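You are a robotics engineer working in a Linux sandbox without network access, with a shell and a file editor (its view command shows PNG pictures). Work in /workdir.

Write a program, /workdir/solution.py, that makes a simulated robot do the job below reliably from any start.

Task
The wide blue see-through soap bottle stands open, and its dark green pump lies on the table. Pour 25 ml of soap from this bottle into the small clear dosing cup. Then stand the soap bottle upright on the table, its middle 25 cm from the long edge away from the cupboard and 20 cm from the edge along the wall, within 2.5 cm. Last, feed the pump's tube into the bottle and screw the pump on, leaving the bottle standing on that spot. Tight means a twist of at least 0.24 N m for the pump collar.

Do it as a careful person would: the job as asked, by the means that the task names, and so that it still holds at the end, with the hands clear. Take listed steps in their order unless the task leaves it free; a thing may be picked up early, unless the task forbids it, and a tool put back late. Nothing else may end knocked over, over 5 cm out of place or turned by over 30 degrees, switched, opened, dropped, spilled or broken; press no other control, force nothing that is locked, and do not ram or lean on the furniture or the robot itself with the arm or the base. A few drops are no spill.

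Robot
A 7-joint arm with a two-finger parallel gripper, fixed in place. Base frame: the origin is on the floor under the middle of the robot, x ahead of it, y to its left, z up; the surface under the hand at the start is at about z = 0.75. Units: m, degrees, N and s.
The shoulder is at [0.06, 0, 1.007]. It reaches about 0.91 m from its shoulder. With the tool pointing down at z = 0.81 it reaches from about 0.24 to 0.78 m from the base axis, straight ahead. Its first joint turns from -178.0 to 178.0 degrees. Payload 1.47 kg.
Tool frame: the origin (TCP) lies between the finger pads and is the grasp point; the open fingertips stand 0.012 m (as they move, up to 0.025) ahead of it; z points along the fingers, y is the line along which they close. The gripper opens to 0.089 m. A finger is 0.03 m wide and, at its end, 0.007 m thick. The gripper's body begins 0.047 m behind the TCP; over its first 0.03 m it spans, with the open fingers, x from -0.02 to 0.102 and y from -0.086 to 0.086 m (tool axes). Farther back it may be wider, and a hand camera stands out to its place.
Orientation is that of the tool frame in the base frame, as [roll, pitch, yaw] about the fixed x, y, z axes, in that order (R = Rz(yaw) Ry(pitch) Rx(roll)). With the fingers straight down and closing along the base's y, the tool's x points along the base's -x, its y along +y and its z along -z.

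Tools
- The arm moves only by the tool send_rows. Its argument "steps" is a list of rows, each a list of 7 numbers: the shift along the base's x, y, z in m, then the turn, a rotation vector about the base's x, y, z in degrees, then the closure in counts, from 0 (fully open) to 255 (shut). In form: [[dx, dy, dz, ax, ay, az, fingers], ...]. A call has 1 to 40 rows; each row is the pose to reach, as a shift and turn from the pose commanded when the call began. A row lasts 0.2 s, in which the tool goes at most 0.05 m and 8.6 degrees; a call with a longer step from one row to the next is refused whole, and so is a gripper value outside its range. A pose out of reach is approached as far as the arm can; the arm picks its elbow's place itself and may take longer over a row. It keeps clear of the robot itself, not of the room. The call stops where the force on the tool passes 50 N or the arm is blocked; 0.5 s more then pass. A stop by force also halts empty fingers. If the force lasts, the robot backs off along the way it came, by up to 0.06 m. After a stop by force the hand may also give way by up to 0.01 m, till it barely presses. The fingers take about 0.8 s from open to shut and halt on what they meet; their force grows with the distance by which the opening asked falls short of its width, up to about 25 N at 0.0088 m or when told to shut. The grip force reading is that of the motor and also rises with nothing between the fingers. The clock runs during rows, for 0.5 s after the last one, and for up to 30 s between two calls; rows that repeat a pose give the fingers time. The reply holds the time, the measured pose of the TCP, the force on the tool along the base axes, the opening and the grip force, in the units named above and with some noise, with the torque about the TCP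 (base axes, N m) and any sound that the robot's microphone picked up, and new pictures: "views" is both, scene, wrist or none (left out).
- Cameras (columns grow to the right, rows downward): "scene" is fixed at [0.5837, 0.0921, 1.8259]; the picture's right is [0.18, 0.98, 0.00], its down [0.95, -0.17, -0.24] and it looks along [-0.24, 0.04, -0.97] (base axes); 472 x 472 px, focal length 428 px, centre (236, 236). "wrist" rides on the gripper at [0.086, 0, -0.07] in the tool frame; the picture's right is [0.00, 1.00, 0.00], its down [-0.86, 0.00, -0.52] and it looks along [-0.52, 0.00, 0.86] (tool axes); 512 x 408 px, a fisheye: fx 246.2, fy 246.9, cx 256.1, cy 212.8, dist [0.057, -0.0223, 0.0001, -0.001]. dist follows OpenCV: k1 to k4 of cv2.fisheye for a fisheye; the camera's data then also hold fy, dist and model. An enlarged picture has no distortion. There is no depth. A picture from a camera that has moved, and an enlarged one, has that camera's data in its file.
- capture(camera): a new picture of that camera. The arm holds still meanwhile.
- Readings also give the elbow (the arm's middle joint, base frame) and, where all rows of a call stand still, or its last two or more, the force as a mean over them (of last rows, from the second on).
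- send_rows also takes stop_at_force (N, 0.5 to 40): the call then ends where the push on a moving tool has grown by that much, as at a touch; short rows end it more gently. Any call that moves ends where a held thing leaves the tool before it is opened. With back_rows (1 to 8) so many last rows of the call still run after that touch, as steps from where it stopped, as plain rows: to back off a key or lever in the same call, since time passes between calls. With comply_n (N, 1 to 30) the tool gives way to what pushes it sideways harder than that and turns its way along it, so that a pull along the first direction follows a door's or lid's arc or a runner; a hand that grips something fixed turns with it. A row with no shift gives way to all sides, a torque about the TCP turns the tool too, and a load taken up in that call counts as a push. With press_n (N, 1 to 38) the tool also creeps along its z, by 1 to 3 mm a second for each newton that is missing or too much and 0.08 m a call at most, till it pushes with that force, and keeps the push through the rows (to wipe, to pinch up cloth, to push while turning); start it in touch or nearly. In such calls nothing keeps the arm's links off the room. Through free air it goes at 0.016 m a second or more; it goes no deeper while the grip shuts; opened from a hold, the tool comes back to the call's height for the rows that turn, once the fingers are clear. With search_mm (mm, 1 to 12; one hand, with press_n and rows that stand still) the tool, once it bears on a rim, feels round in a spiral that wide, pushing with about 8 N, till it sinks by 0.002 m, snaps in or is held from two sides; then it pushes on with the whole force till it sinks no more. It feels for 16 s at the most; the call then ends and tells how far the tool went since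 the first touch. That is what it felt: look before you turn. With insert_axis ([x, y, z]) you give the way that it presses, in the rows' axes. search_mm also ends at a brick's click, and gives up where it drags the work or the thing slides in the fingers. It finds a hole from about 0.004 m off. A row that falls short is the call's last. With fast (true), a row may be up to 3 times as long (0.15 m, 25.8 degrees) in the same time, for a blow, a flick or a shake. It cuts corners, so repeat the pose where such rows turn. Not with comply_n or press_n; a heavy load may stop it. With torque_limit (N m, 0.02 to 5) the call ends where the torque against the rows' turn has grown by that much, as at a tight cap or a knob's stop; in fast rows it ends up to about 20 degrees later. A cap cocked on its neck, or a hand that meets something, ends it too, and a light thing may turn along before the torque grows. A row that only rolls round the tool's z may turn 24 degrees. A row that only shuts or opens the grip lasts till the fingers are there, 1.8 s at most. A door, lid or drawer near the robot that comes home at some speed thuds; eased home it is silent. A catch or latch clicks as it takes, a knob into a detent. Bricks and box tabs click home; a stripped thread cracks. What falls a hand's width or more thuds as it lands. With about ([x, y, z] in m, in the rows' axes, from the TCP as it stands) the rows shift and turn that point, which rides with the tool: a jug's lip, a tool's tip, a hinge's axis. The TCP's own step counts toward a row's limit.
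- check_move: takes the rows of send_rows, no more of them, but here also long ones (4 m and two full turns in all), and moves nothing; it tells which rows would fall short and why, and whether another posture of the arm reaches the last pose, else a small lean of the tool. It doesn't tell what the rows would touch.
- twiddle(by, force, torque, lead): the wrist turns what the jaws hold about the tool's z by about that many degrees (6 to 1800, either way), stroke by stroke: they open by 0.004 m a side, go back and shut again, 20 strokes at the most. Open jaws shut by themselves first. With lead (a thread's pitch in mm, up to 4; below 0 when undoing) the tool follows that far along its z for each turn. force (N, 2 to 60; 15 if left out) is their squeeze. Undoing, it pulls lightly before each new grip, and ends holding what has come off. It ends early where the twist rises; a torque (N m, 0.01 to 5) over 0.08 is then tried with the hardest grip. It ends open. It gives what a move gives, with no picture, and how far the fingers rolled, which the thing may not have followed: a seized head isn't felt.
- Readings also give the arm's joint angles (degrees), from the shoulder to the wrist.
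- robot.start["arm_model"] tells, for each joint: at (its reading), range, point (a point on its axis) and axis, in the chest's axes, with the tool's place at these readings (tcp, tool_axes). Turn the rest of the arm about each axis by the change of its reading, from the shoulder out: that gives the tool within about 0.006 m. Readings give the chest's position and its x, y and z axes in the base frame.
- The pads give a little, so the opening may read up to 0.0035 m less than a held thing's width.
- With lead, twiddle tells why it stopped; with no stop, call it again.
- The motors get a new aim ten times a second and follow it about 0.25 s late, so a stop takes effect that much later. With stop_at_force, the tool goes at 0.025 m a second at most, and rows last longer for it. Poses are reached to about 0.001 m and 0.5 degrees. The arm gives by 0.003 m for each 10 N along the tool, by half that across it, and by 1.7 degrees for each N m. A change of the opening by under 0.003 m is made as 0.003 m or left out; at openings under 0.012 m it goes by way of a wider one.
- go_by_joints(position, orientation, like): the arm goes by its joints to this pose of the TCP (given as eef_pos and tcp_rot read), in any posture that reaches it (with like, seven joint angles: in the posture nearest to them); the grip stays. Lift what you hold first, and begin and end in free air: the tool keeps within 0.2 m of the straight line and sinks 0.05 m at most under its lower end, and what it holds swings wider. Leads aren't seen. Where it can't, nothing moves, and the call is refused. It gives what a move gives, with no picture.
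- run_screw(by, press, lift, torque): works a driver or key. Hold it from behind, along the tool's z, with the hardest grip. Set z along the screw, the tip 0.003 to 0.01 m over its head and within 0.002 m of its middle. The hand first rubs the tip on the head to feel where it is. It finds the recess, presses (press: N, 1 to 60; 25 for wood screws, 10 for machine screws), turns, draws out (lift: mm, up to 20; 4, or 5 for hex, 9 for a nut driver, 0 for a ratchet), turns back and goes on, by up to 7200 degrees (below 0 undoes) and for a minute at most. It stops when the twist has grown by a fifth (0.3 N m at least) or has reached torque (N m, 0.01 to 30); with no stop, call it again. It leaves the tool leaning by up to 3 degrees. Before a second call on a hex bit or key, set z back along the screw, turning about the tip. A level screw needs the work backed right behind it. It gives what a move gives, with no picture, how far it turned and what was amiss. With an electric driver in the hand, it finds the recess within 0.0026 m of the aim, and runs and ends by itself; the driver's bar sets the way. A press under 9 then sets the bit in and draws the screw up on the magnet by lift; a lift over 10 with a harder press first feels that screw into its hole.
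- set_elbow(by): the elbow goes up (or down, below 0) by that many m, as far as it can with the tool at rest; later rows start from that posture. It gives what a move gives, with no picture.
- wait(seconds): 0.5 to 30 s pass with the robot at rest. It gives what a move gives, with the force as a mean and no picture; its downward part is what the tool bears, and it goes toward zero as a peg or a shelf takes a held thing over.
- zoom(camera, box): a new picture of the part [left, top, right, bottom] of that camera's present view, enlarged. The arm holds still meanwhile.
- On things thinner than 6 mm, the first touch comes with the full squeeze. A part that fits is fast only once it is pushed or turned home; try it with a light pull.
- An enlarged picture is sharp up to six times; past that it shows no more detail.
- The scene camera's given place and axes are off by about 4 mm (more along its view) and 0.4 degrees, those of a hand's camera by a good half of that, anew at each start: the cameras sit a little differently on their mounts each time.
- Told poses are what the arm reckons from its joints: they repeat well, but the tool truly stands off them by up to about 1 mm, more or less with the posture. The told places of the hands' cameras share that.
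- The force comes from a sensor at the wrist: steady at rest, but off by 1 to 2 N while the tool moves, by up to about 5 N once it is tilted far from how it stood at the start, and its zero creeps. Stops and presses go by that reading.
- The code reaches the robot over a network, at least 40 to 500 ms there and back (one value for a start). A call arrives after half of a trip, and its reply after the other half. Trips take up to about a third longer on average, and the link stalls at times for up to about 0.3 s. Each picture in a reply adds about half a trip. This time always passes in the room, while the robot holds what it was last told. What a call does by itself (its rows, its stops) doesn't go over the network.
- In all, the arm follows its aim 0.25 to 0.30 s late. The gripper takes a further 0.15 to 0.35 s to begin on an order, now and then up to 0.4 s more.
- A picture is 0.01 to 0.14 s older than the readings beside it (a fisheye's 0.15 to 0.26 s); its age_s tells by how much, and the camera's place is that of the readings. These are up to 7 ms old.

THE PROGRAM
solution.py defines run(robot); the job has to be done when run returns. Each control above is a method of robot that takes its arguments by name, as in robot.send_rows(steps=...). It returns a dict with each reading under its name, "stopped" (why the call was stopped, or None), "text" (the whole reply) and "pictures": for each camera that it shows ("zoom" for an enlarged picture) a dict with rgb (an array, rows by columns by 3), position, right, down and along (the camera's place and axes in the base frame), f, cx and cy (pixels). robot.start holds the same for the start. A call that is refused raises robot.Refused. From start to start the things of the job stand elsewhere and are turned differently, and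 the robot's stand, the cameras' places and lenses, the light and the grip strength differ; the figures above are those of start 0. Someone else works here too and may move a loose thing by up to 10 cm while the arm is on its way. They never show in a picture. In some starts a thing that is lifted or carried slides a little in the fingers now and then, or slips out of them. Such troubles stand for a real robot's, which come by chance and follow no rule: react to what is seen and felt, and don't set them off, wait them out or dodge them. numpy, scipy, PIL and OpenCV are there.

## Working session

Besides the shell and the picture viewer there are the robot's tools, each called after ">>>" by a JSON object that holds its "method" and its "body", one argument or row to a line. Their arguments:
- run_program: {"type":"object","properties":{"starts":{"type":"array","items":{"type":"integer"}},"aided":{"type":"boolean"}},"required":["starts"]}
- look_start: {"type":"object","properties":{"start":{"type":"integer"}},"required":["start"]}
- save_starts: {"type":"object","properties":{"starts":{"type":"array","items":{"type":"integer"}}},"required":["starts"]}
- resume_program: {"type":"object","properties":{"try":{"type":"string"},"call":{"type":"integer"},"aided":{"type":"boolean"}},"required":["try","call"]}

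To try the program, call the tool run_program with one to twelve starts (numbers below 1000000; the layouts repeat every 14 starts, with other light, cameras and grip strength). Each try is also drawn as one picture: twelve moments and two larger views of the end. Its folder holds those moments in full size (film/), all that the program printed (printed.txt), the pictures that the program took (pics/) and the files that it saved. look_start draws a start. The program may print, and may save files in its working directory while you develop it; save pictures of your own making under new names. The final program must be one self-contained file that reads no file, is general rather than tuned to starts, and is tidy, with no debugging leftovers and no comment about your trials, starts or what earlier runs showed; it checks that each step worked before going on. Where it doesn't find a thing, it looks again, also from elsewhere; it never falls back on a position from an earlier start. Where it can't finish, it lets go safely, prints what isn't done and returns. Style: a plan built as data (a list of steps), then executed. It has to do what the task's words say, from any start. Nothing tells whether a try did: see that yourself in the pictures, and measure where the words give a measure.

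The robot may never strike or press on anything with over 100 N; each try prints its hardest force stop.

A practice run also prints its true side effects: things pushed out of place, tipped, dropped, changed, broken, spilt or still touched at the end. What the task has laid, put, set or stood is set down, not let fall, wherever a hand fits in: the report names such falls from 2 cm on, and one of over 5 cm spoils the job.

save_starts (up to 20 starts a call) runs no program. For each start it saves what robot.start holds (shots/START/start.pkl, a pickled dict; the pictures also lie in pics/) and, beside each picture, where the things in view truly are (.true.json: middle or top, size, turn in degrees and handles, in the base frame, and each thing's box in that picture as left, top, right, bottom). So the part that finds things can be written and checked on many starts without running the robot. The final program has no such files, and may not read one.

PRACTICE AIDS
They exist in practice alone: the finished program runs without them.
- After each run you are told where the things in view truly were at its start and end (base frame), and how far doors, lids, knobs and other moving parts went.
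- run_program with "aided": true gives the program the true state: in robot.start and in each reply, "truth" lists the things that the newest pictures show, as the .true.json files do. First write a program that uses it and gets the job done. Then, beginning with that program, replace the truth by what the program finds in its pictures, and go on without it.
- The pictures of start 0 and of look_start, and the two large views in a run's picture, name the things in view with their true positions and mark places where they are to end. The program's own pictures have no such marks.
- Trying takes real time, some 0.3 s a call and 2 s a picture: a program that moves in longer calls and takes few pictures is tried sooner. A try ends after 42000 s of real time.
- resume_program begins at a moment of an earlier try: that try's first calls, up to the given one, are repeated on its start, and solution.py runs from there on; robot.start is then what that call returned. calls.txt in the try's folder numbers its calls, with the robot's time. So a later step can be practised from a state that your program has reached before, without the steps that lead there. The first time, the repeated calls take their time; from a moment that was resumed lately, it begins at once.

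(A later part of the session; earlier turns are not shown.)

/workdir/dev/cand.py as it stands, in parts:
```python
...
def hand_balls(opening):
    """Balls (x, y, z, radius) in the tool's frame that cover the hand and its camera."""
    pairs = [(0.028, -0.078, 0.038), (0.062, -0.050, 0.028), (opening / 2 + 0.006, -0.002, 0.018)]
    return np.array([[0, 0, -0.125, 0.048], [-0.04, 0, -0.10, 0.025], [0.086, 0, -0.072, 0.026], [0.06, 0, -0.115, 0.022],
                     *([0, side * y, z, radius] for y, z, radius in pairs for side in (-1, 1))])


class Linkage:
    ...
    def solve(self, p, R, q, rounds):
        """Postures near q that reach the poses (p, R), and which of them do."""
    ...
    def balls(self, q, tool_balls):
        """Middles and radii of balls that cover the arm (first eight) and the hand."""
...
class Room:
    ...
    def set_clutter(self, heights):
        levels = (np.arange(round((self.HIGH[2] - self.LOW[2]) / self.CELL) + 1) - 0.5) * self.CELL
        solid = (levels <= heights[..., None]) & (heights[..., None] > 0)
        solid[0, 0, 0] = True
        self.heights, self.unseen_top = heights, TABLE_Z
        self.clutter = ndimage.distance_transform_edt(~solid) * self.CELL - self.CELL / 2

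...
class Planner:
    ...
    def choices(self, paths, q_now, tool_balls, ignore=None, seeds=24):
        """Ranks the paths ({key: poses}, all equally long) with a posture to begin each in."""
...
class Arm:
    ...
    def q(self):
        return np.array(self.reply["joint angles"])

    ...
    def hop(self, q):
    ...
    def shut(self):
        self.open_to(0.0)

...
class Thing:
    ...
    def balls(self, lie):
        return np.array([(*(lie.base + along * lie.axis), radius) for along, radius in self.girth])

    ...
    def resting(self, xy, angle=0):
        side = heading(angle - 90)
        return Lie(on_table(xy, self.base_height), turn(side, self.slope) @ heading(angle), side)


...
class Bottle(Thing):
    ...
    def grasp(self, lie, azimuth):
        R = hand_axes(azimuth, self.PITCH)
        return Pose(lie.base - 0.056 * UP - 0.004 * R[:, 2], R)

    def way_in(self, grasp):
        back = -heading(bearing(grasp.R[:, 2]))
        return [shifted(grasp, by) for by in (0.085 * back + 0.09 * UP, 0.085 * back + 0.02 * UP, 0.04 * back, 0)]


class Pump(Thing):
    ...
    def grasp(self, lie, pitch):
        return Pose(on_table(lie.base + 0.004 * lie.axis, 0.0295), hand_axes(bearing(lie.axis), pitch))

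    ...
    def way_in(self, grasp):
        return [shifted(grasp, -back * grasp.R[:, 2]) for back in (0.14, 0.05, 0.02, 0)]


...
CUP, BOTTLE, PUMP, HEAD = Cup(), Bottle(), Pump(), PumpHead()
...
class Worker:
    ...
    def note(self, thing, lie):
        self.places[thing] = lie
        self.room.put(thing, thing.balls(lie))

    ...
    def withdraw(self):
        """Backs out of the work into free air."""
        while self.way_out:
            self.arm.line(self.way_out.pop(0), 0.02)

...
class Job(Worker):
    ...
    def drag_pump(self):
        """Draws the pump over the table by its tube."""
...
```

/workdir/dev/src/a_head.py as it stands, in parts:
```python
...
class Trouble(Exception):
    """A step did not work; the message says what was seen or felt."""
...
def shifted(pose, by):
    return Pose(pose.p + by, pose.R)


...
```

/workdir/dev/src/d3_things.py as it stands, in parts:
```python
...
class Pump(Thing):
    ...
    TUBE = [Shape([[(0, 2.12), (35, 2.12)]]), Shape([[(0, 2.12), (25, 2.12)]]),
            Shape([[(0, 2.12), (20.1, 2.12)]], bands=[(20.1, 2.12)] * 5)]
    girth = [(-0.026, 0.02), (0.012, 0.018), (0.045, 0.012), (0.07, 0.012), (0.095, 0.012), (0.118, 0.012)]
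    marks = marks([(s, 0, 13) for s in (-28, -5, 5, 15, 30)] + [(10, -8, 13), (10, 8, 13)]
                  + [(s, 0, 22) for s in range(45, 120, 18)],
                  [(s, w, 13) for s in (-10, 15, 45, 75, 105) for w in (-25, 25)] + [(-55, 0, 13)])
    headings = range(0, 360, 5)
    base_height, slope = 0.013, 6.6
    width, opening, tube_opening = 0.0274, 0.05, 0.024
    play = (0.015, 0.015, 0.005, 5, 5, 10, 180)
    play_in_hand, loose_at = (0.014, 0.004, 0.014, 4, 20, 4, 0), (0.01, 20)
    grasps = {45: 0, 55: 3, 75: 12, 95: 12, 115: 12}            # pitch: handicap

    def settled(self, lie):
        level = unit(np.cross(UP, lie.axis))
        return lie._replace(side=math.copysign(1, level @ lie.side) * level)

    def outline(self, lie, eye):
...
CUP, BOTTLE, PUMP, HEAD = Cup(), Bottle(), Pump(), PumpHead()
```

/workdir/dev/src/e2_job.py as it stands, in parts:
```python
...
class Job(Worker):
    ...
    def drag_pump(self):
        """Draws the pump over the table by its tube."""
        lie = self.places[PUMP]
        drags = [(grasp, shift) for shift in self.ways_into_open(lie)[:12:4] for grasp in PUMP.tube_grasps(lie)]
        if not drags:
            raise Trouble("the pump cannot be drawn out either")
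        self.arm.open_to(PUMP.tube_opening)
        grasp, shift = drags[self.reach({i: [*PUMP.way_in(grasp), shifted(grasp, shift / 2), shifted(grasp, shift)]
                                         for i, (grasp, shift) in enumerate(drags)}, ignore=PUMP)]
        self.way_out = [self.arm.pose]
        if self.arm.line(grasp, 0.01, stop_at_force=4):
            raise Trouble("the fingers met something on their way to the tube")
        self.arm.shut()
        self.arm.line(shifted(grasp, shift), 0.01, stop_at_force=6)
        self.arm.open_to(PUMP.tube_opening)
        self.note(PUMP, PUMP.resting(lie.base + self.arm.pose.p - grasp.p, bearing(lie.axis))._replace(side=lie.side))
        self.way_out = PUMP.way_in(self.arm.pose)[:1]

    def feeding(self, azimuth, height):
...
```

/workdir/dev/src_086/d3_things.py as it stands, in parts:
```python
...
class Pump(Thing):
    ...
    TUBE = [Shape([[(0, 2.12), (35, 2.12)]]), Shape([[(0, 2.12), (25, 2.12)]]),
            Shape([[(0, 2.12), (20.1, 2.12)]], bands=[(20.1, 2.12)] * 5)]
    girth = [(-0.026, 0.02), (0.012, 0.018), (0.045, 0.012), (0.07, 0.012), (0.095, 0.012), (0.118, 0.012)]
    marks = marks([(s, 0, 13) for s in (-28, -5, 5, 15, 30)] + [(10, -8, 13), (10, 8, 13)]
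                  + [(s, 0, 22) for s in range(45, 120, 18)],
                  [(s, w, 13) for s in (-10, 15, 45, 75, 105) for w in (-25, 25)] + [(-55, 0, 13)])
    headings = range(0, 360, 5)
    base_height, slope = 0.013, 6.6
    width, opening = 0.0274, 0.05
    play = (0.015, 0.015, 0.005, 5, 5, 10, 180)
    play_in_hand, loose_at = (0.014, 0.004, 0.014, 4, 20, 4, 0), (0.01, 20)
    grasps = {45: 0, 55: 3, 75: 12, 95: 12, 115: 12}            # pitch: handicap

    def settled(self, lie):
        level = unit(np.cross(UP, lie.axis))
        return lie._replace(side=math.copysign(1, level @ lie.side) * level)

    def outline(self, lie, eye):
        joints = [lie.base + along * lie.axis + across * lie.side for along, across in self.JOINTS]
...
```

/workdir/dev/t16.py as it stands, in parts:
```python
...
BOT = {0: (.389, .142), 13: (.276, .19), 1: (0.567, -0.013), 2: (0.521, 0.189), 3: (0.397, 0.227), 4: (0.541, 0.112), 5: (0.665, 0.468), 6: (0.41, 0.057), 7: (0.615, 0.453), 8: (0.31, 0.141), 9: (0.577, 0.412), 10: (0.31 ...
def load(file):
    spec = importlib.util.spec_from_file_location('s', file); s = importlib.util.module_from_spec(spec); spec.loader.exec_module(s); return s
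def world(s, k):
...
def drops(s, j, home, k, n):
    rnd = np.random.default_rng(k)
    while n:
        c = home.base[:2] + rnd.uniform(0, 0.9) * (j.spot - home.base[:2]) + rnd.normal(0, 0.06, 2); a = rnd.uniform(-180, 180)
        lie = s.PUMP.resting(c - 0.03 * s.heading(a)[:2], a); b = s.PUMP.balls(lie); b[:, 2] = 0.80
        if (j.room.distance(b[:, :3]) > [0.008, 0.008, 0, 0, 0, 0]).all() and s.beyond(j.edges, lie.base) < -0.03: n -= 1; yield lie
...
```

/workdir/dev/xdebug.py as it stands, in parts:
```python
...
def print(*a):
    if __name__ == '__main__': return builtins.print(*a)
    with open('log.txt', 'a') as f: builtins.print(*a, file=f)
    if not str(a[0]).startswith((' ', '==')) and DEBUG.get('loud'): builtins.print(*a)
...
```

```bash
cd /workdir; grep -n -A42 "no room for" runs/088_start12/log.txt | cut -c1-190; grep -n "def is_loose" -A8 dev/src/*.py; grep -n "^class Thing" -A48 dev/src/d3_things.py
```

```text
47:there is no room for the hand at the pump's collar
48-   shut t 214.0 p [0.5208, 0.5006, 0.7817] rot [-179.7, 0.0, -70.6] F [-0.17, 0.01, 0.05] T [0.0, -0.02, -0.01] w 0.004 25.2 
49-DRAG [38. 10. -1.] pitch 0 along 0.121
50-== pick up the pump t 222.1
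51-      fit pump s 0.80 moved [13.6  5.9  2. ] err [-0.6  2.3  2. ] side 30 ax [-0.47  0.88  0.12] 1.3s
52-      fit pump s 0.80 moved [-0.6 -0.  -1. ] err [-1.2  2.3  1. ] side 30 ax [-0.47  0.88  0.12] 1.1s
53-      fit pump s 0.75 moved [-0.5  0.5 -0.2] err [-1.7  2.8  0.8] side 30 ax [-0.46  0.88  0.12] 1.1s
54-   shut t 243.3 p [0.6097, 0.4083, 0.7801] rot [-179.9, -14.7, 118.0] F [-0.26, 0.07, 0.05] T [-0.03, -0.02, -0.02] w 0.0272 27.7 
55-      fit pump s 0.69 moved [-0.5 -0.9 -0.4] err [-1.9  1.7  0.8] grip [-8.5 -1.1 15. ] th 81.7 y -0.3 [0. 1. 0.] 1.0s
56-      fit pump s 0.69 moved [-0.1  0.   0.1] err [-2.   1.7  0.9] grip [-8.4 -1.2 15. ] th 81.6 y -0.2 [-0.  1. -0.] 1.0s
57-== set down what has slid in the fingers t 245.8
58-      fit pump s 0.65 moved [0.9 0.4 0.2] err [-2.1  1.8  0.5] grip [-8.4 -0.2 14.8] th 81.7 y -0.3 [-0.  1.  0.] 1.0s
59-      fit pump s 0.65 moved [-0.   0.   0.1] err [-2.1  1.8  0.6] grip [-8.3 -0.2 14.8] th 81.7 y -0.3 [-0.  1.  0.] 1.0s
60-   send_rows{'stop_at_force': 3.5} t 256.8 p [0.609, 0.4091, 0.7805] rot [-180.0, -15.3, 117.6] F [-0.5, 0.3, 0.4] T [-0.07, 0.0, -0.02] w 0.0272 27.3 stopped in row 8: the force on the t
61-      fit pump s 0.82 moved [-0.1 -0.1  1.4] err [-0.8  1.8  1.4] side 30 ax [-0.46  0.88  0.12] 1.2s
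62-== pick up the pump t 263.6
63-      fit pump s 0.81 moved [ 0.  -0.4 -0.2] err [-0.7  1.4  1.2] side 30 ax [-0.46  0.88  0.12] 1.1s
64-      fit pump s 0.80 moved [-0.   0.5  0.2] err [-0.8  1.9  1.4] side 30 ax [-0.46  0.88  0.12] 1.1s
65-      fit pump s 0.72 moved [-0.5  0.4 -0.6] err [-1.3  2.3  0.9] side 30 ax [-0.46  0.88  0.11] 1.1s
66-   shut t 281.1 p [0.6099, 0.4091, 0.7794] rot [179.9, -14.8, 117.6] F [-0.36, 0.17, -0.25] T [-0.03, -0.03, -0.02] w 0.0272 28.4 
67-      fit pump s 0.65 moved [-0.   0.3 -0.5] err [-2.3  2.7  0.5] grip [-7.5 -0.9 14.7] th 81.3 y 0.1 [-0.  1. -0.] 1.0s
68-      fit pump s 0.65 moved [0.1 0.1 0.1] err [-2.2  2.7  0.6] grip [-7.5 -0.9 14.6] th 81.2 y 0.1 [0. 1. 0.] 1.0s
69-== set down what has slid in the fingers t 283.5
70-      fit pump s 0.65 moved [ 0.5 -0.3 -0.1] err [-1.6  2.3  0.1] grip [-8.  -0.5 14.5] th 81.3 y 0.1 [-0.  1.  0.] 1.0s
71-      fit pump s 0.65 moved [-0.   0.1  0.1] err [-1.7  2.4  0.2] grip [-7.9 -0.5 14.4] th 81.1 y 0.1 [0. 1. 0.] 1.0s
72-   send_rows{'stop_at_force': 3.5} t 294.5 p [0.6102, 0.4083, 0.7799] rot [-180.0, -15.3, 118.1] F [-0.9, 0.1, 0.6] T [-0.09, -0.04, -0.04] w 0.0272 27.6 stopped in row 8: the force on th
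73-      fit pump s 0.80 moved [ 0.6 -0.5  1.1] err [-1.1  1.3  1.1] side 31 ax [-0.46  0.88  0.13] 1.1s
74-== pick up the pump t 301.4
75-      fit pump s 0.81 moved [-0.2  0.1  0.8] err [-1.3  1.4  1.9] side 30 ax [-0.47  0.88  0.12] 1.2s
76-      fit pump s 0.80 moved [-0.6  0.  -0.9] err [-1.9  1.5  0.9] side 29 ax [-0.47  0.88  0.12] 1.2s
77-      fit pump s 0.74 moved [0.4 0.3 0.4] err [-1.5  1.8  1.3] side 29 ax [-0.47  0.88  0.11] 1.2s
78-   shut t 319.2 p [0.6094, 0.4076, 0.7803] rot [-180.0, -15.1, 117.8] F [-0.11, 0.04, -0.15] T [-0.02, -0.01, -0.02] w 0.0272 28.2 
79-      fit pump s 0.65 moved [-0.8 -0.6 -1. ] err [-2.3  2.8  0.4] grip [-7.9 -0.5 15.5] th 89.1 y -0.0 [ 0.  1. -0.] 1.1s
80-      fit pump s 0.65 moved [-0.1  0.1  0. ] err [-2.3  2.9  0.5] grip [-7.7 -0.5 15.5] th 88.9 y -0.0 [0. 1. 0.] 1.0s
81-== set down what has slid in the fingers t 321.7
82-      fit pump s 0.66 moved [ 0.  -0.3 -0. ] err [-2.2  2.1  0.2] grip [-8.  -0.6 15.4] th 89.6 y -0.1 [ 0.  1. -0.] 1.0s
83-      fit pump s 0.66 moved [0. 0. 0.] err [-2.2  2.1  0.2] grip [-8.  -0.6 15.4] th 89.6 y -0.1 [0. 1. 0.] 1.1s
84-   send_rows{'stop_at_force': 3.5} t 333.1 p [0.6095, 0.4107, 0.7798] rot [-180.0, -7.0, 117.7] F [-0.6, -0.2, 0.7] T [-0.06, 0.0, -0.03] w 0.0272 27.6 stopped in row 8: the force on the 
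85-      fit pump s 0.82 moved [ 1.2 -0.3  1.7] err [-1.5  1.5  1.7] side 29 ax [-0.46  0.88  0.11] 1.2s
86-== pick up the pump t 340.4
87-      fit pump s 0.80 moved [-0.6  0.4  0. ] err [-2.1  1.9  1.7] side 30 ax [-0.46  0.88  0.12] 1.2s
88-      fit pump s 0.80 moved [ 0.5 -0.6 -0.7] err [-1.6  1.3  1. ] side 29 ax [-0.46  0.88  0.12] 1.2s
89-      fit pump s 0.70 moved [-0.9  0.6 -0.1] err [-2.5  1.8  0.9] side 30 ax [-0.46  0.88  0.12] 1.2s
dev/src/d3_things.py:33:    def is_loose(self, grip):
dev/src/d3_things.py-34-        """Whether it lies in the fingers so far from how it should that it has to be taken anew."""
dev/src/d3_things.py-35-        lie = self.resting((0, 0))
dev/src/d3_things.py-36-        best = in_tool(lie, self.grasp(lie, min(self.grasps, key=self.grasps.get)))
dev/src/d3_things.py-37-        return np.linalg.norm(grip.base - best.base) > self.loose_at[0] or angle_between(grip.axis, best.axis) > self.loose_at[1]
dev/src/d3_things.py-38-
dev/src/d3_things.py-39-    def resting(self, xy, angle=0):
dev/src/d3_things.py-40-        side = heading(angle - 90)
dev/src/d3_things.py-41-        return Lie(on_table(xy, self.base_height), turn(side, self.slope) @ heading(angle), side)
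15:class Thing:
16-    """A turned thing: `shape` to know it by, `girth` as balls (place on its axis, radius) that cover it."""
17-
18-    headings = [0]
19-    base_height, slope = 0.0, 90.0                              # how it rests on the table
20-    play = (0.015, 0.015, 0.004, 0, 0, 0, 0)                    # how far a guess of its place may be off
21-    FINE_PLAY = (0.005, 0.0005, 0.005, 0.3, 10, 0.3, 0)         # between the fingers, after a first fit
22-    good_fit = 0.38
23-
24-    def settled(self, lie):
25-        return lie
26-
27-    def outline(self, lie, eye):
28-        return self.shape.outline(lie.base, lie.axis, eye)
29-
30-    def balls(self, lie):
31-        return np.array([(*(lie.base + along * lie.axis), radius) for along, radius in self.girth])
32-
33-    def is_loose(self, grip):
34-        """Whether it lies in the fingers so far from how it should that it has to be taken anew."""
35-        lie = self.resting((0, 0))
36-        best = in_tool(lie, self.grasp(lie, min(self.grasps, key=self.grasps.get)))
37-        return np.linalg.norm(grip.base - best.base) > self.loose_at[0] or angle_between(grip.axis, best.axis) > self.loose_at[1]
38-
39-    def resting(self, xy, angle=0):
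40-        side = heading(angle - 90)
41-        return Lie(on_table(xy, self.base_height), turn(side, self.slope) @ heading(angle), side)
42-
43-
44-class Cup(Thing):
45-    """Measured from its foot."""
46-
47-    name = "dosing cup"
48-    shape = Shape([[(1, 18.3), (47, 24.15)]], rings=[(48, 24.45), (1, 18.05)], spacing=2.0)
49-    girth = [(0.012, 0.022), (0.036, 0.028)]
50-    marks = marks(ring(11, 5) + ring(17, 45), ring(36, 5) + ring(36, 45) + ring(12, 110))
51-    play, good_fit = (0.015, 0.015, 0.013, 0, 0, 0, 0), 0.32
52-    # What it holds when the soap, which climbs the wall a little, shows up to these heights.
53-    LEVELS, MILLILITRES = [0.001, 0.0092, 0.0172, 0.0244, 0.0313, 0.0376, 0.048], [0, 7.0, 16.2, 25.3, 34.9, 44.3, 61.4]
54-
55-    UNSETTLED = 5.0                                             # ml that may not show while the soap's edge is ragged
56-
57-    def content(self, lie, view):
58-        """The least and the most millilitres of soap in it, by how high its yellow stands on the far wall."""
59-        angles = np.arange(-60, 61)
60-        height, angle = np.meshgrid(np.arange(0, 0.046, 0.0001), np.radians(angles), indexing="ij")
61-        away = unit((lie.base - view.position) * [1, 1, 0])
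62-        out = np.cos(angle)[..., None] * away + np.sin(angle)[..., None] * np.cross(UP, away)
63-        wall = lie.base + height[..., None] * UP + (0.01765 + 0.127 * height)[..., None] * out
```

```bash
cd /workdir && grep -n -A40 "no room for" runs/088_start11/log.txt | cut -c1-190
```

```text
48:there is no room for the hand at the pump's collar
49-   shut t 183.7 p [0.6173, 0.3564, 0.7817] rot [179.9, -25.2, 31.7] F [0.77, 0.24, -0.09] T [-0.03, 0.08, 0.01] w 0.004 25.1 
50-DRAG [ -60. -104.    0.] pitch 25 along 0.061
51-== pick up the pump t 193.9
52-      fit pump s 0.72 moved [ 1.3 -1.6 -0.3] err [ 2.6  0.8 -0.3] side -54 ax [0.83 0.54 0.13] 1.1s
53-      fit pump s 0.82 moved [ 0.6 -1.1  1.5] err [ 3.2 -0.3  1.2] side -57 ax [0.83 0.54 0.11] 1.1s
54-      fit pump s 0.69 moved [-0.1  0.8 -0.2] err [3.2 0.6 1. ] side -60 ax [0.84 0.54 0.11] 1.1s
55-   shut t 207.3 p [0.5117, 0.2209, 0.7794] rot [179.9, -45.0, 32.9] F [0.94, 0.11, 0.03] T [-0.02, 0.1, 0.04] w 0.0272 27.9 
56-   send_rows{} t 209.3 p [0.5122, 0.2206, 0.8493] rot [179.9, -45.0, 32.8] F [1.0, -0.1, 0.1] T [0.0, 0.12, 0.06] w 0.0 23.4 stopped in row 7: the held thing left the tool; the commanded 
57-pick up the pump: a move did not arrive: stopped in row 7: the held thing left the tool; the commanded pose is now the measured one
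58-the pump slipped out of the fingers
59-== find the pump t 212.7
60-      fit pump s 0.76 moved [-3.1 -8.1  1.9] err [1.9 0.9 0.9] side -52 ax [0.8  0.6  0.05] 1.1s
61-== pick up the pump t 220.5
62-      fit pump s 0.72 moved [ 0.2 -1.  -0.4] err [ 2.1 -0.   0.5] side -52 ax [0.8  0.6  0.06] 1.1s
63-      fit pump s 0.80 moved [ 0.9  1.3 -0.8] err [ 3.1  1.3 -0.3] side -50 ax [0.8  0.6  0.07] 1.1s
64-      fit pump s 0.75 moved [ 0.  -0.3  1.7] err [3.1 0.9 1.4] side -52 ax [0.8  0.6  0.06] 1.1s
65-   shut t 237.5 p [0.5455, 0.2247, 0.7797] rot [-180.0, -45.2, 37.1] F [1.25, 0.19, 0.2] T [-0.05, 0.14, 0.03] w 0.0275 28.3 
66-   send_rows{} t 239.0 p [0.5461, 0.2241, 0.828] rot [-180.0, -45.3, 37.0] F [1.0, -0.1, 0.3] T [-0.02, 0.14, 0.06] w 0.0 22.9 stopped in row 5: the held thing left the tool; the commande
67-pick up the pump: a move did not arrive: stopped in row 5: the held thing left the tool; the commanded pose is now the measured one
68-the pump slipped out of the fingers
69-== find the pump t 242.4
70-      fit pump s 0.80 moved [ 7.8 -0.4  2.6] err [2.8 0.6 1.6] side -52 ax [0.79 0.61 0.01] 1.2s
71-== pick up the pump t 251.4
72-      fit pump s 0.73 moved [-0.9 -0.8 -0.1] err [ 1.9 -0.2  1.5] side -52 ax [0.79 0.61 0.  ] 1.1s
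73-      fit pump s 0.80 moved [ 0.7  0.7 -1.5] err [ 2.6  0.4 -0. ] side -52 ax [0.79 0.61 0.01] 1.2s
74-      fit pump s 0.76 moved [0.  0.3 0.3] err [2.7 0.7 0.3] side -52 ax [0.8  0.61 0.01] 1.1s
75-   shut t 267.6 p [0.551, 0.2219, 0.7798] rot [179.9, -45.1, 37.5] F [1.29, 0.08, 0.38] T [-0.01, 0.17, 0.08] w 0.0281 28.1 
76-      fit pump s 0.86 moved [ 0.7 -0.9 -0.4] err [ 3.   0.7 -0.4] grip [-14.1   0.8   8.4] th 45.0 y 0.9 [-0.  1.  0.] 1.0s
77-      fit pump s 0.86 moved [-0.   0.  -0.1] err [ 2.9  0.7 -0.5] grip [-14.2   0.8   8.5] th 45.0 y 0.9 [-0.  1. -0.] 0.9s
78-== feed the tube into the bottle t 269.8
79-      fit pump s 0.87 moved [ 0.3 -0.9  0. ] err [ 0.4 -0.4 -2.3] grip [-14.4  -0.1   8.7] th 45.0 y 0.8 [-0.1  1.   0.1] 1.1s
80-      fit pump s 0.87 moved [ 0.1 -0.   0. ] err [ 0.5 -0.5 -2.3] grip [-14.5  -0.1   8.8] th 44.9 y 0.8 [-0.  1. -0.] 1.0s
81-      fit soap bottle s 0.56 moved [-0.7  0.2  1.4] err [ 0.6 -0.3  0.1] 0.8s
82-      fit soap bottle s 0.56 moved [ 0.1 -0.   0. ] err [ 0.7 -0.3  0. ] 0.6s
83-      fit pump s 0.88 moved [-0.4 -0.1  0. ] err [ 0.6 -0.3 -3. ] grip [-14.3  -0.3   8.5] th 44.9 y 0.7 [-0.  1.  0.] 1.1s
84-      fit pump s 0.89 moved [-0.1 -0.  -0. ] err [ 0.5 -0.3 -3. ] grip [-14.2  -0.3   8.4] th 44.9 y 0.7 [-0.  1.  0.] 0.9s
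85-      fit soap bottle s 0.59 moved [ 0.7  0.2 -0.7] err [ 1.4 -0.  -0.7] 0.8s
86-      fit soap bottle s 0.61 moved [-0.7 -0.   0. ] err [ 0.7 -0.1  0. ] 0.6s
87-      fit pump s 0.87 moved [0.2 0.1 0.3] err [-0.1 -0.2 -2.9] grip [-14.5  -0.2   8.3] th 44.8 y 0.7 [-0.  1. -0.] 1.1s
88-      fit pump s 0.87 moved [ 0.1  0.  -0. ] err [ 0.  -0.2 -2.9] grip [-14.6  -0.2   8.4] th 44.9 y 0.7 [ 0.  1. -0.] 1.0s
```

```bash
cd /workdir/dev && cat > t19.py <<'EOF'
"""Offline: of the blocked drops, how many are freed by a drag, and how many by standing the bottle aside."""
from t16 import *
def one(a):
    file, k = a; s = load(file); s.print = lambda *a: None; j, home = world(s, k); out = []
    def line(goal, *a, **kw):
        j.arm.hop(j.arm.linkage.solve(goal.p, goal.R, j.arm.q[None], 40)[0][0])
    def open_to(w): j.arm.reply = dict(j.arm.reply, grip_width=w)
    j.arm.line, j.arm.open_to = line, open_to; open_to(0.05)
    def can(thing, lie):
        return bool(j.arm.planner.choices({p: thing.way_in(thing.grasp(lie, p)) for p in thing.grasps}, j.arm.q, s.hand_balls(thing.opening), thing, 24 if thing is s.PUMP else 8))
    heights, start = j.room.heights.copy(), j.arm.reply
    for lie in [l for l in drops(s, j, home, k, 60) if not can(s.PUMP, l)]:
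        j.room.set_clutter(heights.copy()); j.note(s.PUMP, lie); j.arm.reply = start
        on = j.places[s.BOTTLE]; aside = can(s.BOTTLE, on)
        j.room.things[s.BOTTLE] = s.BOTTLE.balls(s.BOTTLE.resting(BOT[k])); aside = aside and can(s.PUMP, lie); j.room.things[s.BOTTLE] = s.BOTTLE.balls(on)
        drag = False
        for n in range(3):
            try: j.drag_pump(); j.withdraw()
            except s.Trouble as t: continue
            if can(s.PUMP, j.places[s.PUMP]): drag = True; break
        out.append((k, drag, aside))
    return out
if __name__ == '__main__':
    rows = sum(Pool(2).map(one, [(sys.argv[1], k) for k in range(14)], 1), [])
    print('(drag, aside)', Counter(r[1:] for r in rows), 'of', 14 * 60)
    print(Counter(r[0] for r in rows if not r[1] and not r[2]))
EOF
time timeout 570 python t19.py /workdir/dev/cand.py
```

```text
(drag, aside) Counter({(True, True): 68, (True, False): 19, (False, True): 17, (False, False): 14}) of 840
Counter({0: 3, 2: 2, 3: 2, 6: 2, 9: 2, 13: 2, 11: 1})
real	1m45.253s
user	3m13.196s
sys	0m1.468s
```

```bash
cd /workdir && python - <<'EOF'
p='dev/src/e2_job.py'; s=open(p).read()
a="""        self.arm.shut()
        self.arm.line(shifted(grasp, shift), 0.01, stop_at_force=6)
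"""
b="""        self.arm.shut()
        if abs(self.arm.opening - PUMP.tube_width) > 0.0032:
            self.arm.open_to(PUMP.tube_opening)
            raise Trouble("the fingers did not shut on the tube")
        self.arm.line(shifted(grasp, shift), 0.01, stop_at_force=6)
"""
assert s.count(a)==1; open(p,'w').write(s.replace(a,b))
p='dev/src/d3_things.py'; s=open(p).read()
a="    width, opening, tube_opening = 0.0274, 0.05, 0.024\n"
b="    width, opening = 0.0274, 0.05\n    tube_width, tube_opening = 0.0042, 0.024\n"
assert s.count(a)==1; open(p,'w').write(s.replace(a,b))
EOF
dev/mk.sh final && cp solution.py dev/cand.py && (python -m pyflakes solution.py 2>/dev/null || python -c "import ast;ast.parse(open('solution.py').read());print('parses')"); grep -n "open(\|pickle\|truth\|DEBUG" solution.py; cat dev/src/a_head.py dev/src/d1_fit.py dev/src/d2_survey.py
```

```text
parses
1220:    def ways_into_open(self, lie):
1233:        drags = [(grasp, shift) for shift in self.ways_into_open(lie)[:12:4] for grasp in PUMP.tube_grasps(lie)]
"""Dose soap into a cup, stand the bottle on its spot, and screw its pump on.

The job is the list PLAN at the end of this file. Each step looks before it acts and checks
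what it did. Lengths are in metres, angles in degrees, places in the robot's base frame.
"""
import math
from collections import Counter, defaultdict, namedtuple

import cv2
import numpy as np
from scipy import ndimage
from scipy.spatial.transform import Rotation

UP = np.array([0.0, 0.0, 1.0])
TABLE_Z = 0.75


class Trouble(Exception):
    """A step did not work; the message says what was seen or felt."""


class Blocked(Trouble):
    """There is no room for the arm."""


# ---------------------------------------------------------------- geometry

Pose = namedtuple("Pose", "p R")
Lie = namedtuple("Lie", "base axis side")       # where a thing is, its axis, and a direction across it


def unit(v):
    v = np.asarray(v, float)
    return v / np.linalg.norm(v, axis=-1, keepdims=True)


def turn(axis, degrees):
    return Rotation.from_rotvec(unit(axis) * math.radians(degrees)).as_matrix()


def turn_onto(a, b):
    """The smallest rotation that takes direction a to direction b."""
    return Rotation.align_vectors([unit(b)], [unit(a)])[0].as_matrix()


def angle_between(a, b):
    return math.degrees(math.acos(np.clip(unit(a) @ unit(b), -1, 1)))


def heading(degrees):
    return np.array([math.cos(math.radians(degrees)), math.sin(math.radians(degrees)), 0.0])


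def bearing(v):
    return math.degrees(math.atan2(v[1], v[0]))


def wrapped(degrees):
    return (degrees + 180) % 360 - 180


def on_table(xy, height=0.0):
    return np.array([xy[0], xy[1], TABLE_Z + height])


def hand_axes(azimuth, pitch):
    """Tool axes with the fingers toward `azimuth`, `pitch` below level, the camera above or ahead."""
    ahead, a = heading(azimuth), math.radians(pitch)
    z = ahead * math.cos(a) - UP * math.sin(a)
    x = ahead * math.sin(a) + UP * math.cos(a)
    return np.column_stack([x, np.cross(z, x), z])


def shifted(pose, by):
    return Pose(pose.p + by, pose.R)


def between(a, b, shares):
    spin = Rotation.from_matrix(b.R @ a.R.T).as_rotvec()
    return [Pose(a.p + (b.p - a.p) * s, Rotation.from_rotvec(spin * s).as_matrix() @ a.R) for s in shares]


def in_tool(lie, pose):
    return Lie((lie.base - pose.p) @ pose.R, lie.axis @ pose.R, lie.side @ pose.R)


def in_room(lie, pose):
    return Lie(pose.p + lie.base @ pose.R.T, lie.axis @ pose.R.T, lie.side @ pose.R.T)


def varied(lie, rows):
    """Lies near a given one: rows of a shift, a tilt as a rotation vector, and a roll about the axis."""
    spin = Rotation.from_rotvec(rows[..., 3:6], degrees=True) * Rotation.from_rotvec(rows[..., 6:] * lie.axis, degrees=True)
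    return Lie(lie.base + rows[..., :3], spin.apply(lie.axis), spin.apply(lie.side))


# ---------------------------------------------------------------- fitting outlines to pictures

class Shape:
    """A turned shape. Its points are (place along the axis, radius), given in millimetres.

    `solids` are convex profiles; `rings` are circles that show all round, `bands` only in front.
    """

    def __init__(self, solids, rings=(), bands=(), spacing=3.0):
        sides = []
        circles = [(*ring, 1, 0, -1, 0) for ring in rings] + [(*band, 0, 1, 0, 0) for band in bands]
        for profile in map(np.array, solids):
            steps = np.diff(profile, axis=0)
            normals = unit(steps[:, ::-1] * [-1, 1])
            circles += np.hstack([profile[1:-1], normals[:-1], normals[1:]]).tolist()
            for first, step in zip(profile, steps):
                count = math.ceil(step[0] / spacing)
                sides += [(*(first + step * (i + 0.5) / count) / 1000, -step[1] / step[0], hand)
                          for i in range(count) for hand in (-1, 1)]
        self.sides = np.reshape(sides, (-1, 4)).T
        self.circles = np.reshape([(s / 1000, r / 1000, angle, *normals) for s, r, *normals in circles
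                                   for angle in np.linspace(-np.pi, np.pi, int(6.3 * r / spacing) + 8, endpoint=False)], (-1, 7)).T

    def outline(self, base, axis, eye):
        """Points of the outline seen from `eye`, the directions across it, and which of them show."""
        base, axis = np.broadcast_arrays(np.atleast_2d(base)[:, None], np.atleast_2d(axis)[:, None])
        height = ((eye - base) * axis).sum(axis=-1)
        toward = eye - base - height[..., None] * axis
        away = np.linalg.norm(toward, axis=-1) + 1e-9
        toward = toward / away[..., None]
        aside = np.cross(axis, toward)

        def around(angle):
            return np.cos(angle)[..., None] * toward + np.sin(angle)[..., None] * aside

        s, r, slope, hand = self.sides
        cosine = (r + slope * (s - height)) / away
        out = around(hand * np.arccos(np.clip(cosine, -1, 1)))
        sides = base + s[:, None] * axis + r[:, None] * out, out + slope[:, None] * axis, np.abs(cosine) < 1
        s, r, angle, *normals = self.circles
        points = base + s[:, None] * axis + r[:, None] * around(angle)
        before, after = (ns * (height - s) + nr * (away * np.cos(angle) - r) > 0 for ns, nr in (normals[:2], normals[2:]))
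        circles = points, np.cross(points - eye, around(angle + np.pi / 2)), before != after
        return joined(sides, circles)


def joined(*outlines):
    return tuple(np.concatenate(parts, axis=1) for parts in zip(*outlines))


class Edges:
    """The edges of a picture, with their direction as a doubled angle."""

    def __init__(self, view):
        self.view = view
        smooth = cv2.GaussianBlur(np.log(view.rgb + 15), (0, 0), 0.9)
        gx, gy = cv2.Sobel(smooth, -1, 1, 0), cv2.Sobel(smooth, -1, 0, 1)
        strength = (gx * gx + gy * gy).sum(axis=2)
        level = strength / 2 + cv2.GaussianBlur(strength, (0, 0), 1.5) / 2 + 8 * np.median(strength)
        self.field = np.dstack([(gx * gx - gy * gy).sum(axis=2), 2 * (gx * gy).sum(axis=2)]) / level[..., None]

    def support(self, field, points, across, shows):
        """How well each outline lies along edges, from -1 to 1."""
        points, values = points[shows], np.full(shows.shape, np.nan)
        uv = self.view.pixels(points)
        du, dv = unit(self.view.pixels(points + 1e-4 * unit(across[shows] + 1e-12)) - uv + 1e-12).T
        edge = self.view.sample(field, uv)
        values[shows] = edge[:, 0] * (du * du - dv * dv) + 2 * edge[:, 1] * du * dv
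        return np.nansum(values, axis=1) / np.maximum(np.isfinite(values).sum(axis=1), 1 + shows.sum(axis=1) / 2)

    def fit(self, outline, reach, pixels):
        """The numbers within `reach` of zero whose outline lies best on the edges, and how well.

        `outline` takes rows of numbers; `pixels` is how far the outline may be off at first.
        """
        random, reach = np.random.default_rng(0), np.array(reach, float)
        rows = reach * random.uniform(-1, 1, (1500, len(reach))) * np.linspace(0, 20, 1500).clip(0, 1)[:, None]
        for blur in np.geomspace(max(pixels / 10, 2.0), 0.6, 3 + 3 * np.count_nonzero(reach)):
            scores = self.support(cv2.GaussianBlur(self.field, (0, 0), blur), *outline(rows))
            best = rows[np.argsort(-scores)[:24]]
            spread = (best[random.integers(24, size=300)] - best[random.integers(24, size=300)]) * random.uniform(0.1, 0.9, (300, 1))
            jitter = random.normal(0, 1, spread.shape) * reach * blur / pixels / 3
            rows = np.vstack([best, np.clip(best[random.integers(12, size=300)] + spread + jitter, -reach, reach)])
        return best[0], float(scores.max())

    def find(self, thing, guess, reach, frame=Pose(np.zeros(3), np.eye(3))):
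        """How a thing lies within `reach` (as for `varied`, in the frame's axes) of a guess, and how well that fits."""
        eye, local = self.view.position, in_tool(guess, frame)
        pixels = self.view.focal[0] * max(reach[:3]) / np.linalg.norm(guess.base - eye)
        change, score = self.fit(lambda rows: thing.outline(in_room(varied(local, rows), frame), eye), reach, pixels)
        return in_room(varied(local, change), frame), score

    def table_edge(self, edge, near):
        """A table's edge (outward normal, offset) made exact about a place, and how well it fits."""
        outward = np.r_[edge[0], 0]
        middle = on_table(near) + outward * (edge[1] - edge[0] @ near)
        along, steps = np.cross(UP, outward), np.linspace(-0.18, 0.18, 120)

        def outline(rows):
            points = middle + steps[:, None] * along + (rows[:, :1] + rows[:, 1:] * steps)[..., None] * outward
            return points, np.broadcast_to(outward, points.shape), np.ones(points.shape[:2], bool)

        (shift, slant), score = self.fit(outline, [0.025, 0.1], 15)
        normal = unit(outward - slant * along)
        return (normal[:2], normal @ (middle + shift * outward)), score


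# ---------------------------------------------------------------- the table and what stands on it

def beyond(edges, X):
    """How far the points X lie outside the table's edges."""
    return np.max([X[..., :2] @ normal - offset for normal, offset in edges], axis=0)


def oddness(view, hand_full):
    """How unlike the table's wood each pixel is: about 0 for wood, 1 for grey, NaN if it tells nothing."""
    red, green, blue = np.moveaxis(np.log(cv2.GaussianBlur(view.rgb, (0, 0), 1.0) + 4), -1, 0)
    tint = np.dstack([red - green, red - blue])
    if view.bend is not None:
        x, y, z = np.moveaxis(view.rays() @ view.axes.T, -1, 0)
        fingers = (y > 0.12 * z) & (np.abs(x) > 0.28 * z) & (np.abs(x) < 1.9 * y + 0.3 * z)
        tint[fingers | (y > (0.0 if hand_full else 0.5) * z) | (z < 0.55)] = np.nan
    on_top = view.sample(tint, view.pixels(Room.grid(0.02)[10:36, 25:58])).reshape(-1, 2)
    less_green, less_blue = np.moveaxis(np.nanpercentile(on_top, 60, axis=0) - tint, -1, 0)
    pale = (less_green / 0.2 + less_blue / 0.42) / 2
    return np.maximum(pale, np.abs(less_blue - 2.0 * less_green) / 0.22).astype(np.float32)


class Survey:
    """What a set of pictures tells of the table. `edges` are its near edge and the one at the wall."""

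    def __init__(self, views, edges=None, hand_full=False):
        self.views = [(view, oddness(view, hand_full)) for view in views]
        self.edges = edges or [self.edge([-1, 0], [(0.5, y) for y in np.arange(-0.1, 0.45, 0.01)]),
                               self.edge([0, 1], [(x, 0.2) for x in np.arange(0.33, 0.8, 0.01)])]
        for view, odd in self.views:
            odd[beyond(self.edges, view.on_table()) > -0.008] = np.nan

    def readings(self, X):
        """Oddness at the points X, one row for each picture."""
        return np.array([view.sample(odd, view.pixels(X)) for view, odd in self.views])

    def edge(self, outward, starts):
        """The edge that is met going outward from these places, as outward normal and offset."""
        outward, steps = np.array(outward, float), np.arange(0.0, 0.7, 0.002)
        lines = np.array(starts)[:, None] + steps[:, None] * outward
        odd = np.ma.median(np.ma.masked_invalid(self.readings(np.insert(lines, 2, TABLE_Z, axis=-1))), axis=0).filled(1.2)
        last = np.argmax(np.cumsum(np.clip(0.7 - odd, -0.25, 0.5), axis=1), axis=1)
        points = lines[np.arange(len(lines)), last] + 0.001 * outward
        normals = np.array([turn(UP, a)[:2, :2] @ outward for a in np.arange(-25, 25, 0.25)])
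        offsets = normals @ points.T
        misses = np.abs(offsets - np.median(offsets, axis=1, keepdims=True))
        best = np.minimum(misses, 0.008).mean(axis=1).argmin()
        if np.mean(misses[best] < 0.008) < 0.5:
            raise Trouble("an edge of the table does not show")
        return normals[best], np.median(offsets[best])

    def heights(self):
        """How high something may stand on each cell of the room's grid."""
        grid, votes = Room.grid(Room.CELL), []
        for level in (np.arange(15) + 0.5) * Room.CELL:
            odd = self.readings(grid + level * UP)
            seen_through = np.nansum(np.clip((0.6 - odd) / 0.3, 0, 1), axis=0)
            votes.append(np.where(np.isfinite(odd).any(axis=0), np.maximum(1 - seen_through, -0.5), 0.001))
        heights = np.argmax(np.cumsum([0 * votes[0], *votes], axis=0), axis=0) * Room.CELL
        return np.where(beyond(self.edges, grid) < -0.035, heights, 0.0)

    def candidates(self, thing, near=None):
        """The ways in which the thing most likely rests on the table, best first."""
        cell = 0.005
        grid, layers = Room.grid(cell), {}
        for height in set(thing.marks[:, 2]):
            odd = np.clip(self.readings(grid + height * UP), 0, 1)
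            layers[height] = (np.nansum(odd, axis=0) + 0.1) / (np.isfinite(odd).sum(axis=0) + 0.3)
        scores = []
        for angle in thing.headings:
            shifts = np.rint(thing.marks[:, :2] @ turn(UP, -angle)[:2, :2] / cell).astype(int)
            scores.append(sum(weight * np.roll(layers[height], -shift, (0, 1))
                              for shift, (*_, height, weight) in zip(shifts, thing.marks)))
        score, which = np.max(scores, axis=0), np.argmax(scores, axis=0)
        allowed = beyond(self.edges, grid) < -0.01
        if near is not None:
            allowed &= np.linalg.norm(grid[..., :2] - near[:2], axis=-1) < 0.16
        peaks = map(tuple, np.argwhere(allowed & (score == ndimage.maximum_filter(score, 11))))
        return [thing.resting(grid[peak], thing.headings[which[peak]]) for peak in sorted(peaks, key=lambda peak: -score[peak])[:4]]
```

```bash
cd /workdir && sed -n '1,14p;55,112p' dev/src/d3_things.py; tail -32 dev/src/d3_things.py; python - <<'EOF'
import ast,re
src=open('/workdir/solution.py').read(); t=ast.parse(src)
names=[n.name for n in ast.walk(t) if isinstance(n,(ast.FunctionDef,ast.ClassDef))]
names+=[x.id for n in ast.walk(t) if isinstance(n,ast.Assign) for tg in n.targets for x in ast.walk(tg) if isinstance(x,ast.Name)]
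print('used once only:', sorted({n for n in names if len(re.findall(r'\b'+n+r'\b',src))<2}))
print('longest line', max(map(len,src.splitlines())), 'lines', src.count('\n'))
EOF
```

```text
# ---------------------------------------------------------------- the things of the job

def ring(radius, height):
    return [(*(radius * heading(a)[:2]), height) for a in range(0, 360, 45)]


def marks(inside, outside):
    """Weighted points, from millimetres, that lie in a thing on the table or just outside it."""
    return np.array([(*np.divide(point, 1000), sign / len(points))
                     for points, sign in ((inside, 1), (outside, -1)) for point in points])


    UNSETTLED = 5.0                                             # ml that may not show while the soap's edge is ragged

    def content(self, lie, view):
        """The least and the most millilitres of soap in it, by how high its yellow stands on the far wall."""
        angles = np.arange(-60, 61)
        height, angle = np.meshgrid(np.arange(0, 0.046, 0.0001), np.radians(angles), indexing="ij")
        away = unit((lie.base - view.position) * [1, 1, 0])
        out = np.cos(angle)[..., None] * away + np.sin(angle)[..., None] * np.cross(UP, away)
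        wall = lie.base + height[..., None] * UP + (0.01765 + 0.127 * height)[..., None] * out
        red, green, blue = np.moveaxis(np.log(view.sample(view.rgb, view.pixels(wall), 0.0) + 4), -1, 0)
        yellow = green - blue - 1.1 * (red - green)
        beside_stream = np.median(yellow[:, (np.abs(angles) > 12) & (np.abs(angles) <= 50)], axis=1)
        dry = np.median(beside_stream[-40:])
        wet = np.nonzero(beside_stream > dry + 0.16)[0]
        if not len(wet):
            return 0.0, 0.0
        shown = float(np.interp(height[wet[-1], 0] + 0.00018, self.LEVELS, self.MILLILITRES))
        band = ndimage.gaussian_filter(yellow - dry, 1.5)[max(wet[-1] - 15, 0):wet[-1] + 15]
        edge = 0.0001 * np.clip((band - 0.12) / 0.08, 0, 1).sum(axis=0)
        ragged = np.median(np.abs(edge[12:] - 2 * edge[6:-6] + edge[:-12])) > 0.00009
        return shown, shown + (self.UNSETTLED if ragged else 0.0)


class Bottle(Thing):
    """Measured from its mouth, with its axis pointing out of it."""

    name = "soap bottle"
    shape = Shape([[(-133.8, 0), (-133.8, 29.1), (-127.8, 32.55), (-43, 32.55),
                    (-37, 31.9), (-30.8, 29.4), (-24.9, 24.6), (-20.7, 17.4)],
                   [(-44, 31.45), (-43, 31.45), (-37.3, 30.8), (-31.4, 28.4), (-25.8, 23.9), (-21.8, 17.1)]],
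                  rings=[(0, 11.3), (0, 9.1)] * 2)
    girth = [(-0.108, 0.04), (-0.075, 0.036), (-0.048, 0.035), (-0.01, 0.016)]
    marks = marks(ring(20, 50) + ring(22, 90) + ring(5, 120), ring(50, 50) + ring(48, 90) + ring(40, 120))
    base_height = 0.134
    good_fit = 0.3
    PLAY_ON_TABLE = (0.005, 0.005, 0, 0, 0, 0, 0)
    width, opening = 0.062, WIDEST
    play_in_hand, loose_at = (0.035, 0.004, 0.035, 2, 25, 2, 0), (0.018, 20)
    PITCH = 35
    grasps = dict.fromkeys(range(-180, 180, 15), 0)             # azimuth: handicap

    def grasp(self, lie, azimuth):
        R = hand_axes(azimuth, self.PITCH)
        return Pose(lie.base - 0.056 * UP - 0.004 * R[:, 2], R)

    def way_in(self, grasp):
        back = -heading(bearing(grasp.R[:, 2]))
        return [shifted(grasp, by) for by in (0.085 * back + 0.09 * UP, 0.085 * back + 0.02 * UP, 0.04 * back, 0)]


class Pump(Thing):
    """Measured from the top of its collar toward the tip of its tube, which bends to its `side`."""

    name = "pump"
    STEM = [[(-32.9, 7.6), (-22.5, 7.6)], [(-18.5, 4.75), (-16.8, 4.75)], [(-15, 3.8), (-9, 3.8)]]
    shape = Shape(STEM + [[(-7.4, 4), (-7.4, 8.25), (-2, 8.25)], [(1, 11), (1, 13.5), (21.6, 13.5), (21.6, 6)],
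                          [(24, 5.5), (31.8, 5.5)], [(31.8, 5.5), (35.4, 3.6)], [(35.4, 3.6), (42.6, 3.6)], [(42.6, 3.6), (46.1, 2.2)]],
                  bands=[(21.6, 13.5), (1, 13.5), (-7.4, 8.25), (-21.5, 7.6), (-32.9, 7.6)], spacing=1.5)
        """Ways to take it by its tube, from either end."""
        return [Pose(on_table(lie.base + along * lie.axis, 0.032), hand_axes(bearing(lie.axis) + about, pitch))
                for along in (0.06, 0.09, 0.12) for about in (0, 180) for pitch in (40, 65, 90, 115)]

    def way_in(self, grasp):
        return [shifted(grasp, -back * grasp.R[:, 2]) for back in (0.14, 0.05, 0.02, 0)]


class PumpHead(Thing):
    """What shows of the pump when it sits on the bottle; its nozzle points to its `side`."""

    name = "pump's head"
    shape = Shape([[(-40, 6), (-38.5, 8.7), (-36, 9.4), (-33.5, 8.4)], [(1, 13.5), (21.6, 13.5)]] + Pump.STEM,
                  bands=[(21.6, 13.5), (1, 13.5)], spacing=1.5)
    NOZZLE = Shape([[(10, 7.0), (15, 5.4)], [(15, 5.4), (21, 4.1)], [(21, 4.1), (35, 2.9)]], spacing=1.5)
    TOP = np.array([(-9.4, 0), (-6, 7.2), (0, 9.4), (15, 5.4), (35, 2.9), (36, 0)]) / 1000     # half widths along the nozzle
    girth = [(-0.03, 0.038), (0.012, 0.018)]
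    play, good_fit = (0.012, 0.012, 0.008, 0, 0, 0, 180), 0.42
    RESTING = 0.007                                             # its base over the bottle's mouth before it is screwed down

    def outline(self, lie, eye):
        """Its outline, but for the parts that lie behind its cap and nozzle."""
        cap = np.atleast_2d(lie.base - 0.036 * lie.axis)
        points, across, shows = super().outline(lie, eye)
        below, side = points - cap[:, None], np.atleast_2d(lie.side)[:, None]
        passing = below + (eye - points) * below[..., 2:] / (points - eye)[..., 2:]      # where each ray is level with the cap
        along, aside = (passing * side).sum(axis=-1), np.cross(side, passing)[..., 2]
        hidden = (below[..., 2] < -0.004) & (np.abs(aside) < np.interp(along, *self.TOP.T))
        return joined((points, across, shows & ~hidden), self.NOZZLE.outline(cap, unit(lie.side + 0.18 * lie.axis), eye))


CUP, BOTTLE, PUMP, HEAD = Cup(), Bottle(), Pump(), PumpHead()
used once only: ['run']
longest line 136 lines 1492
```

```bash
cd /workdir && cp solution.py dev/final_089.py && cp -r dev/src dev/src_089
```

```text
(no output)
```

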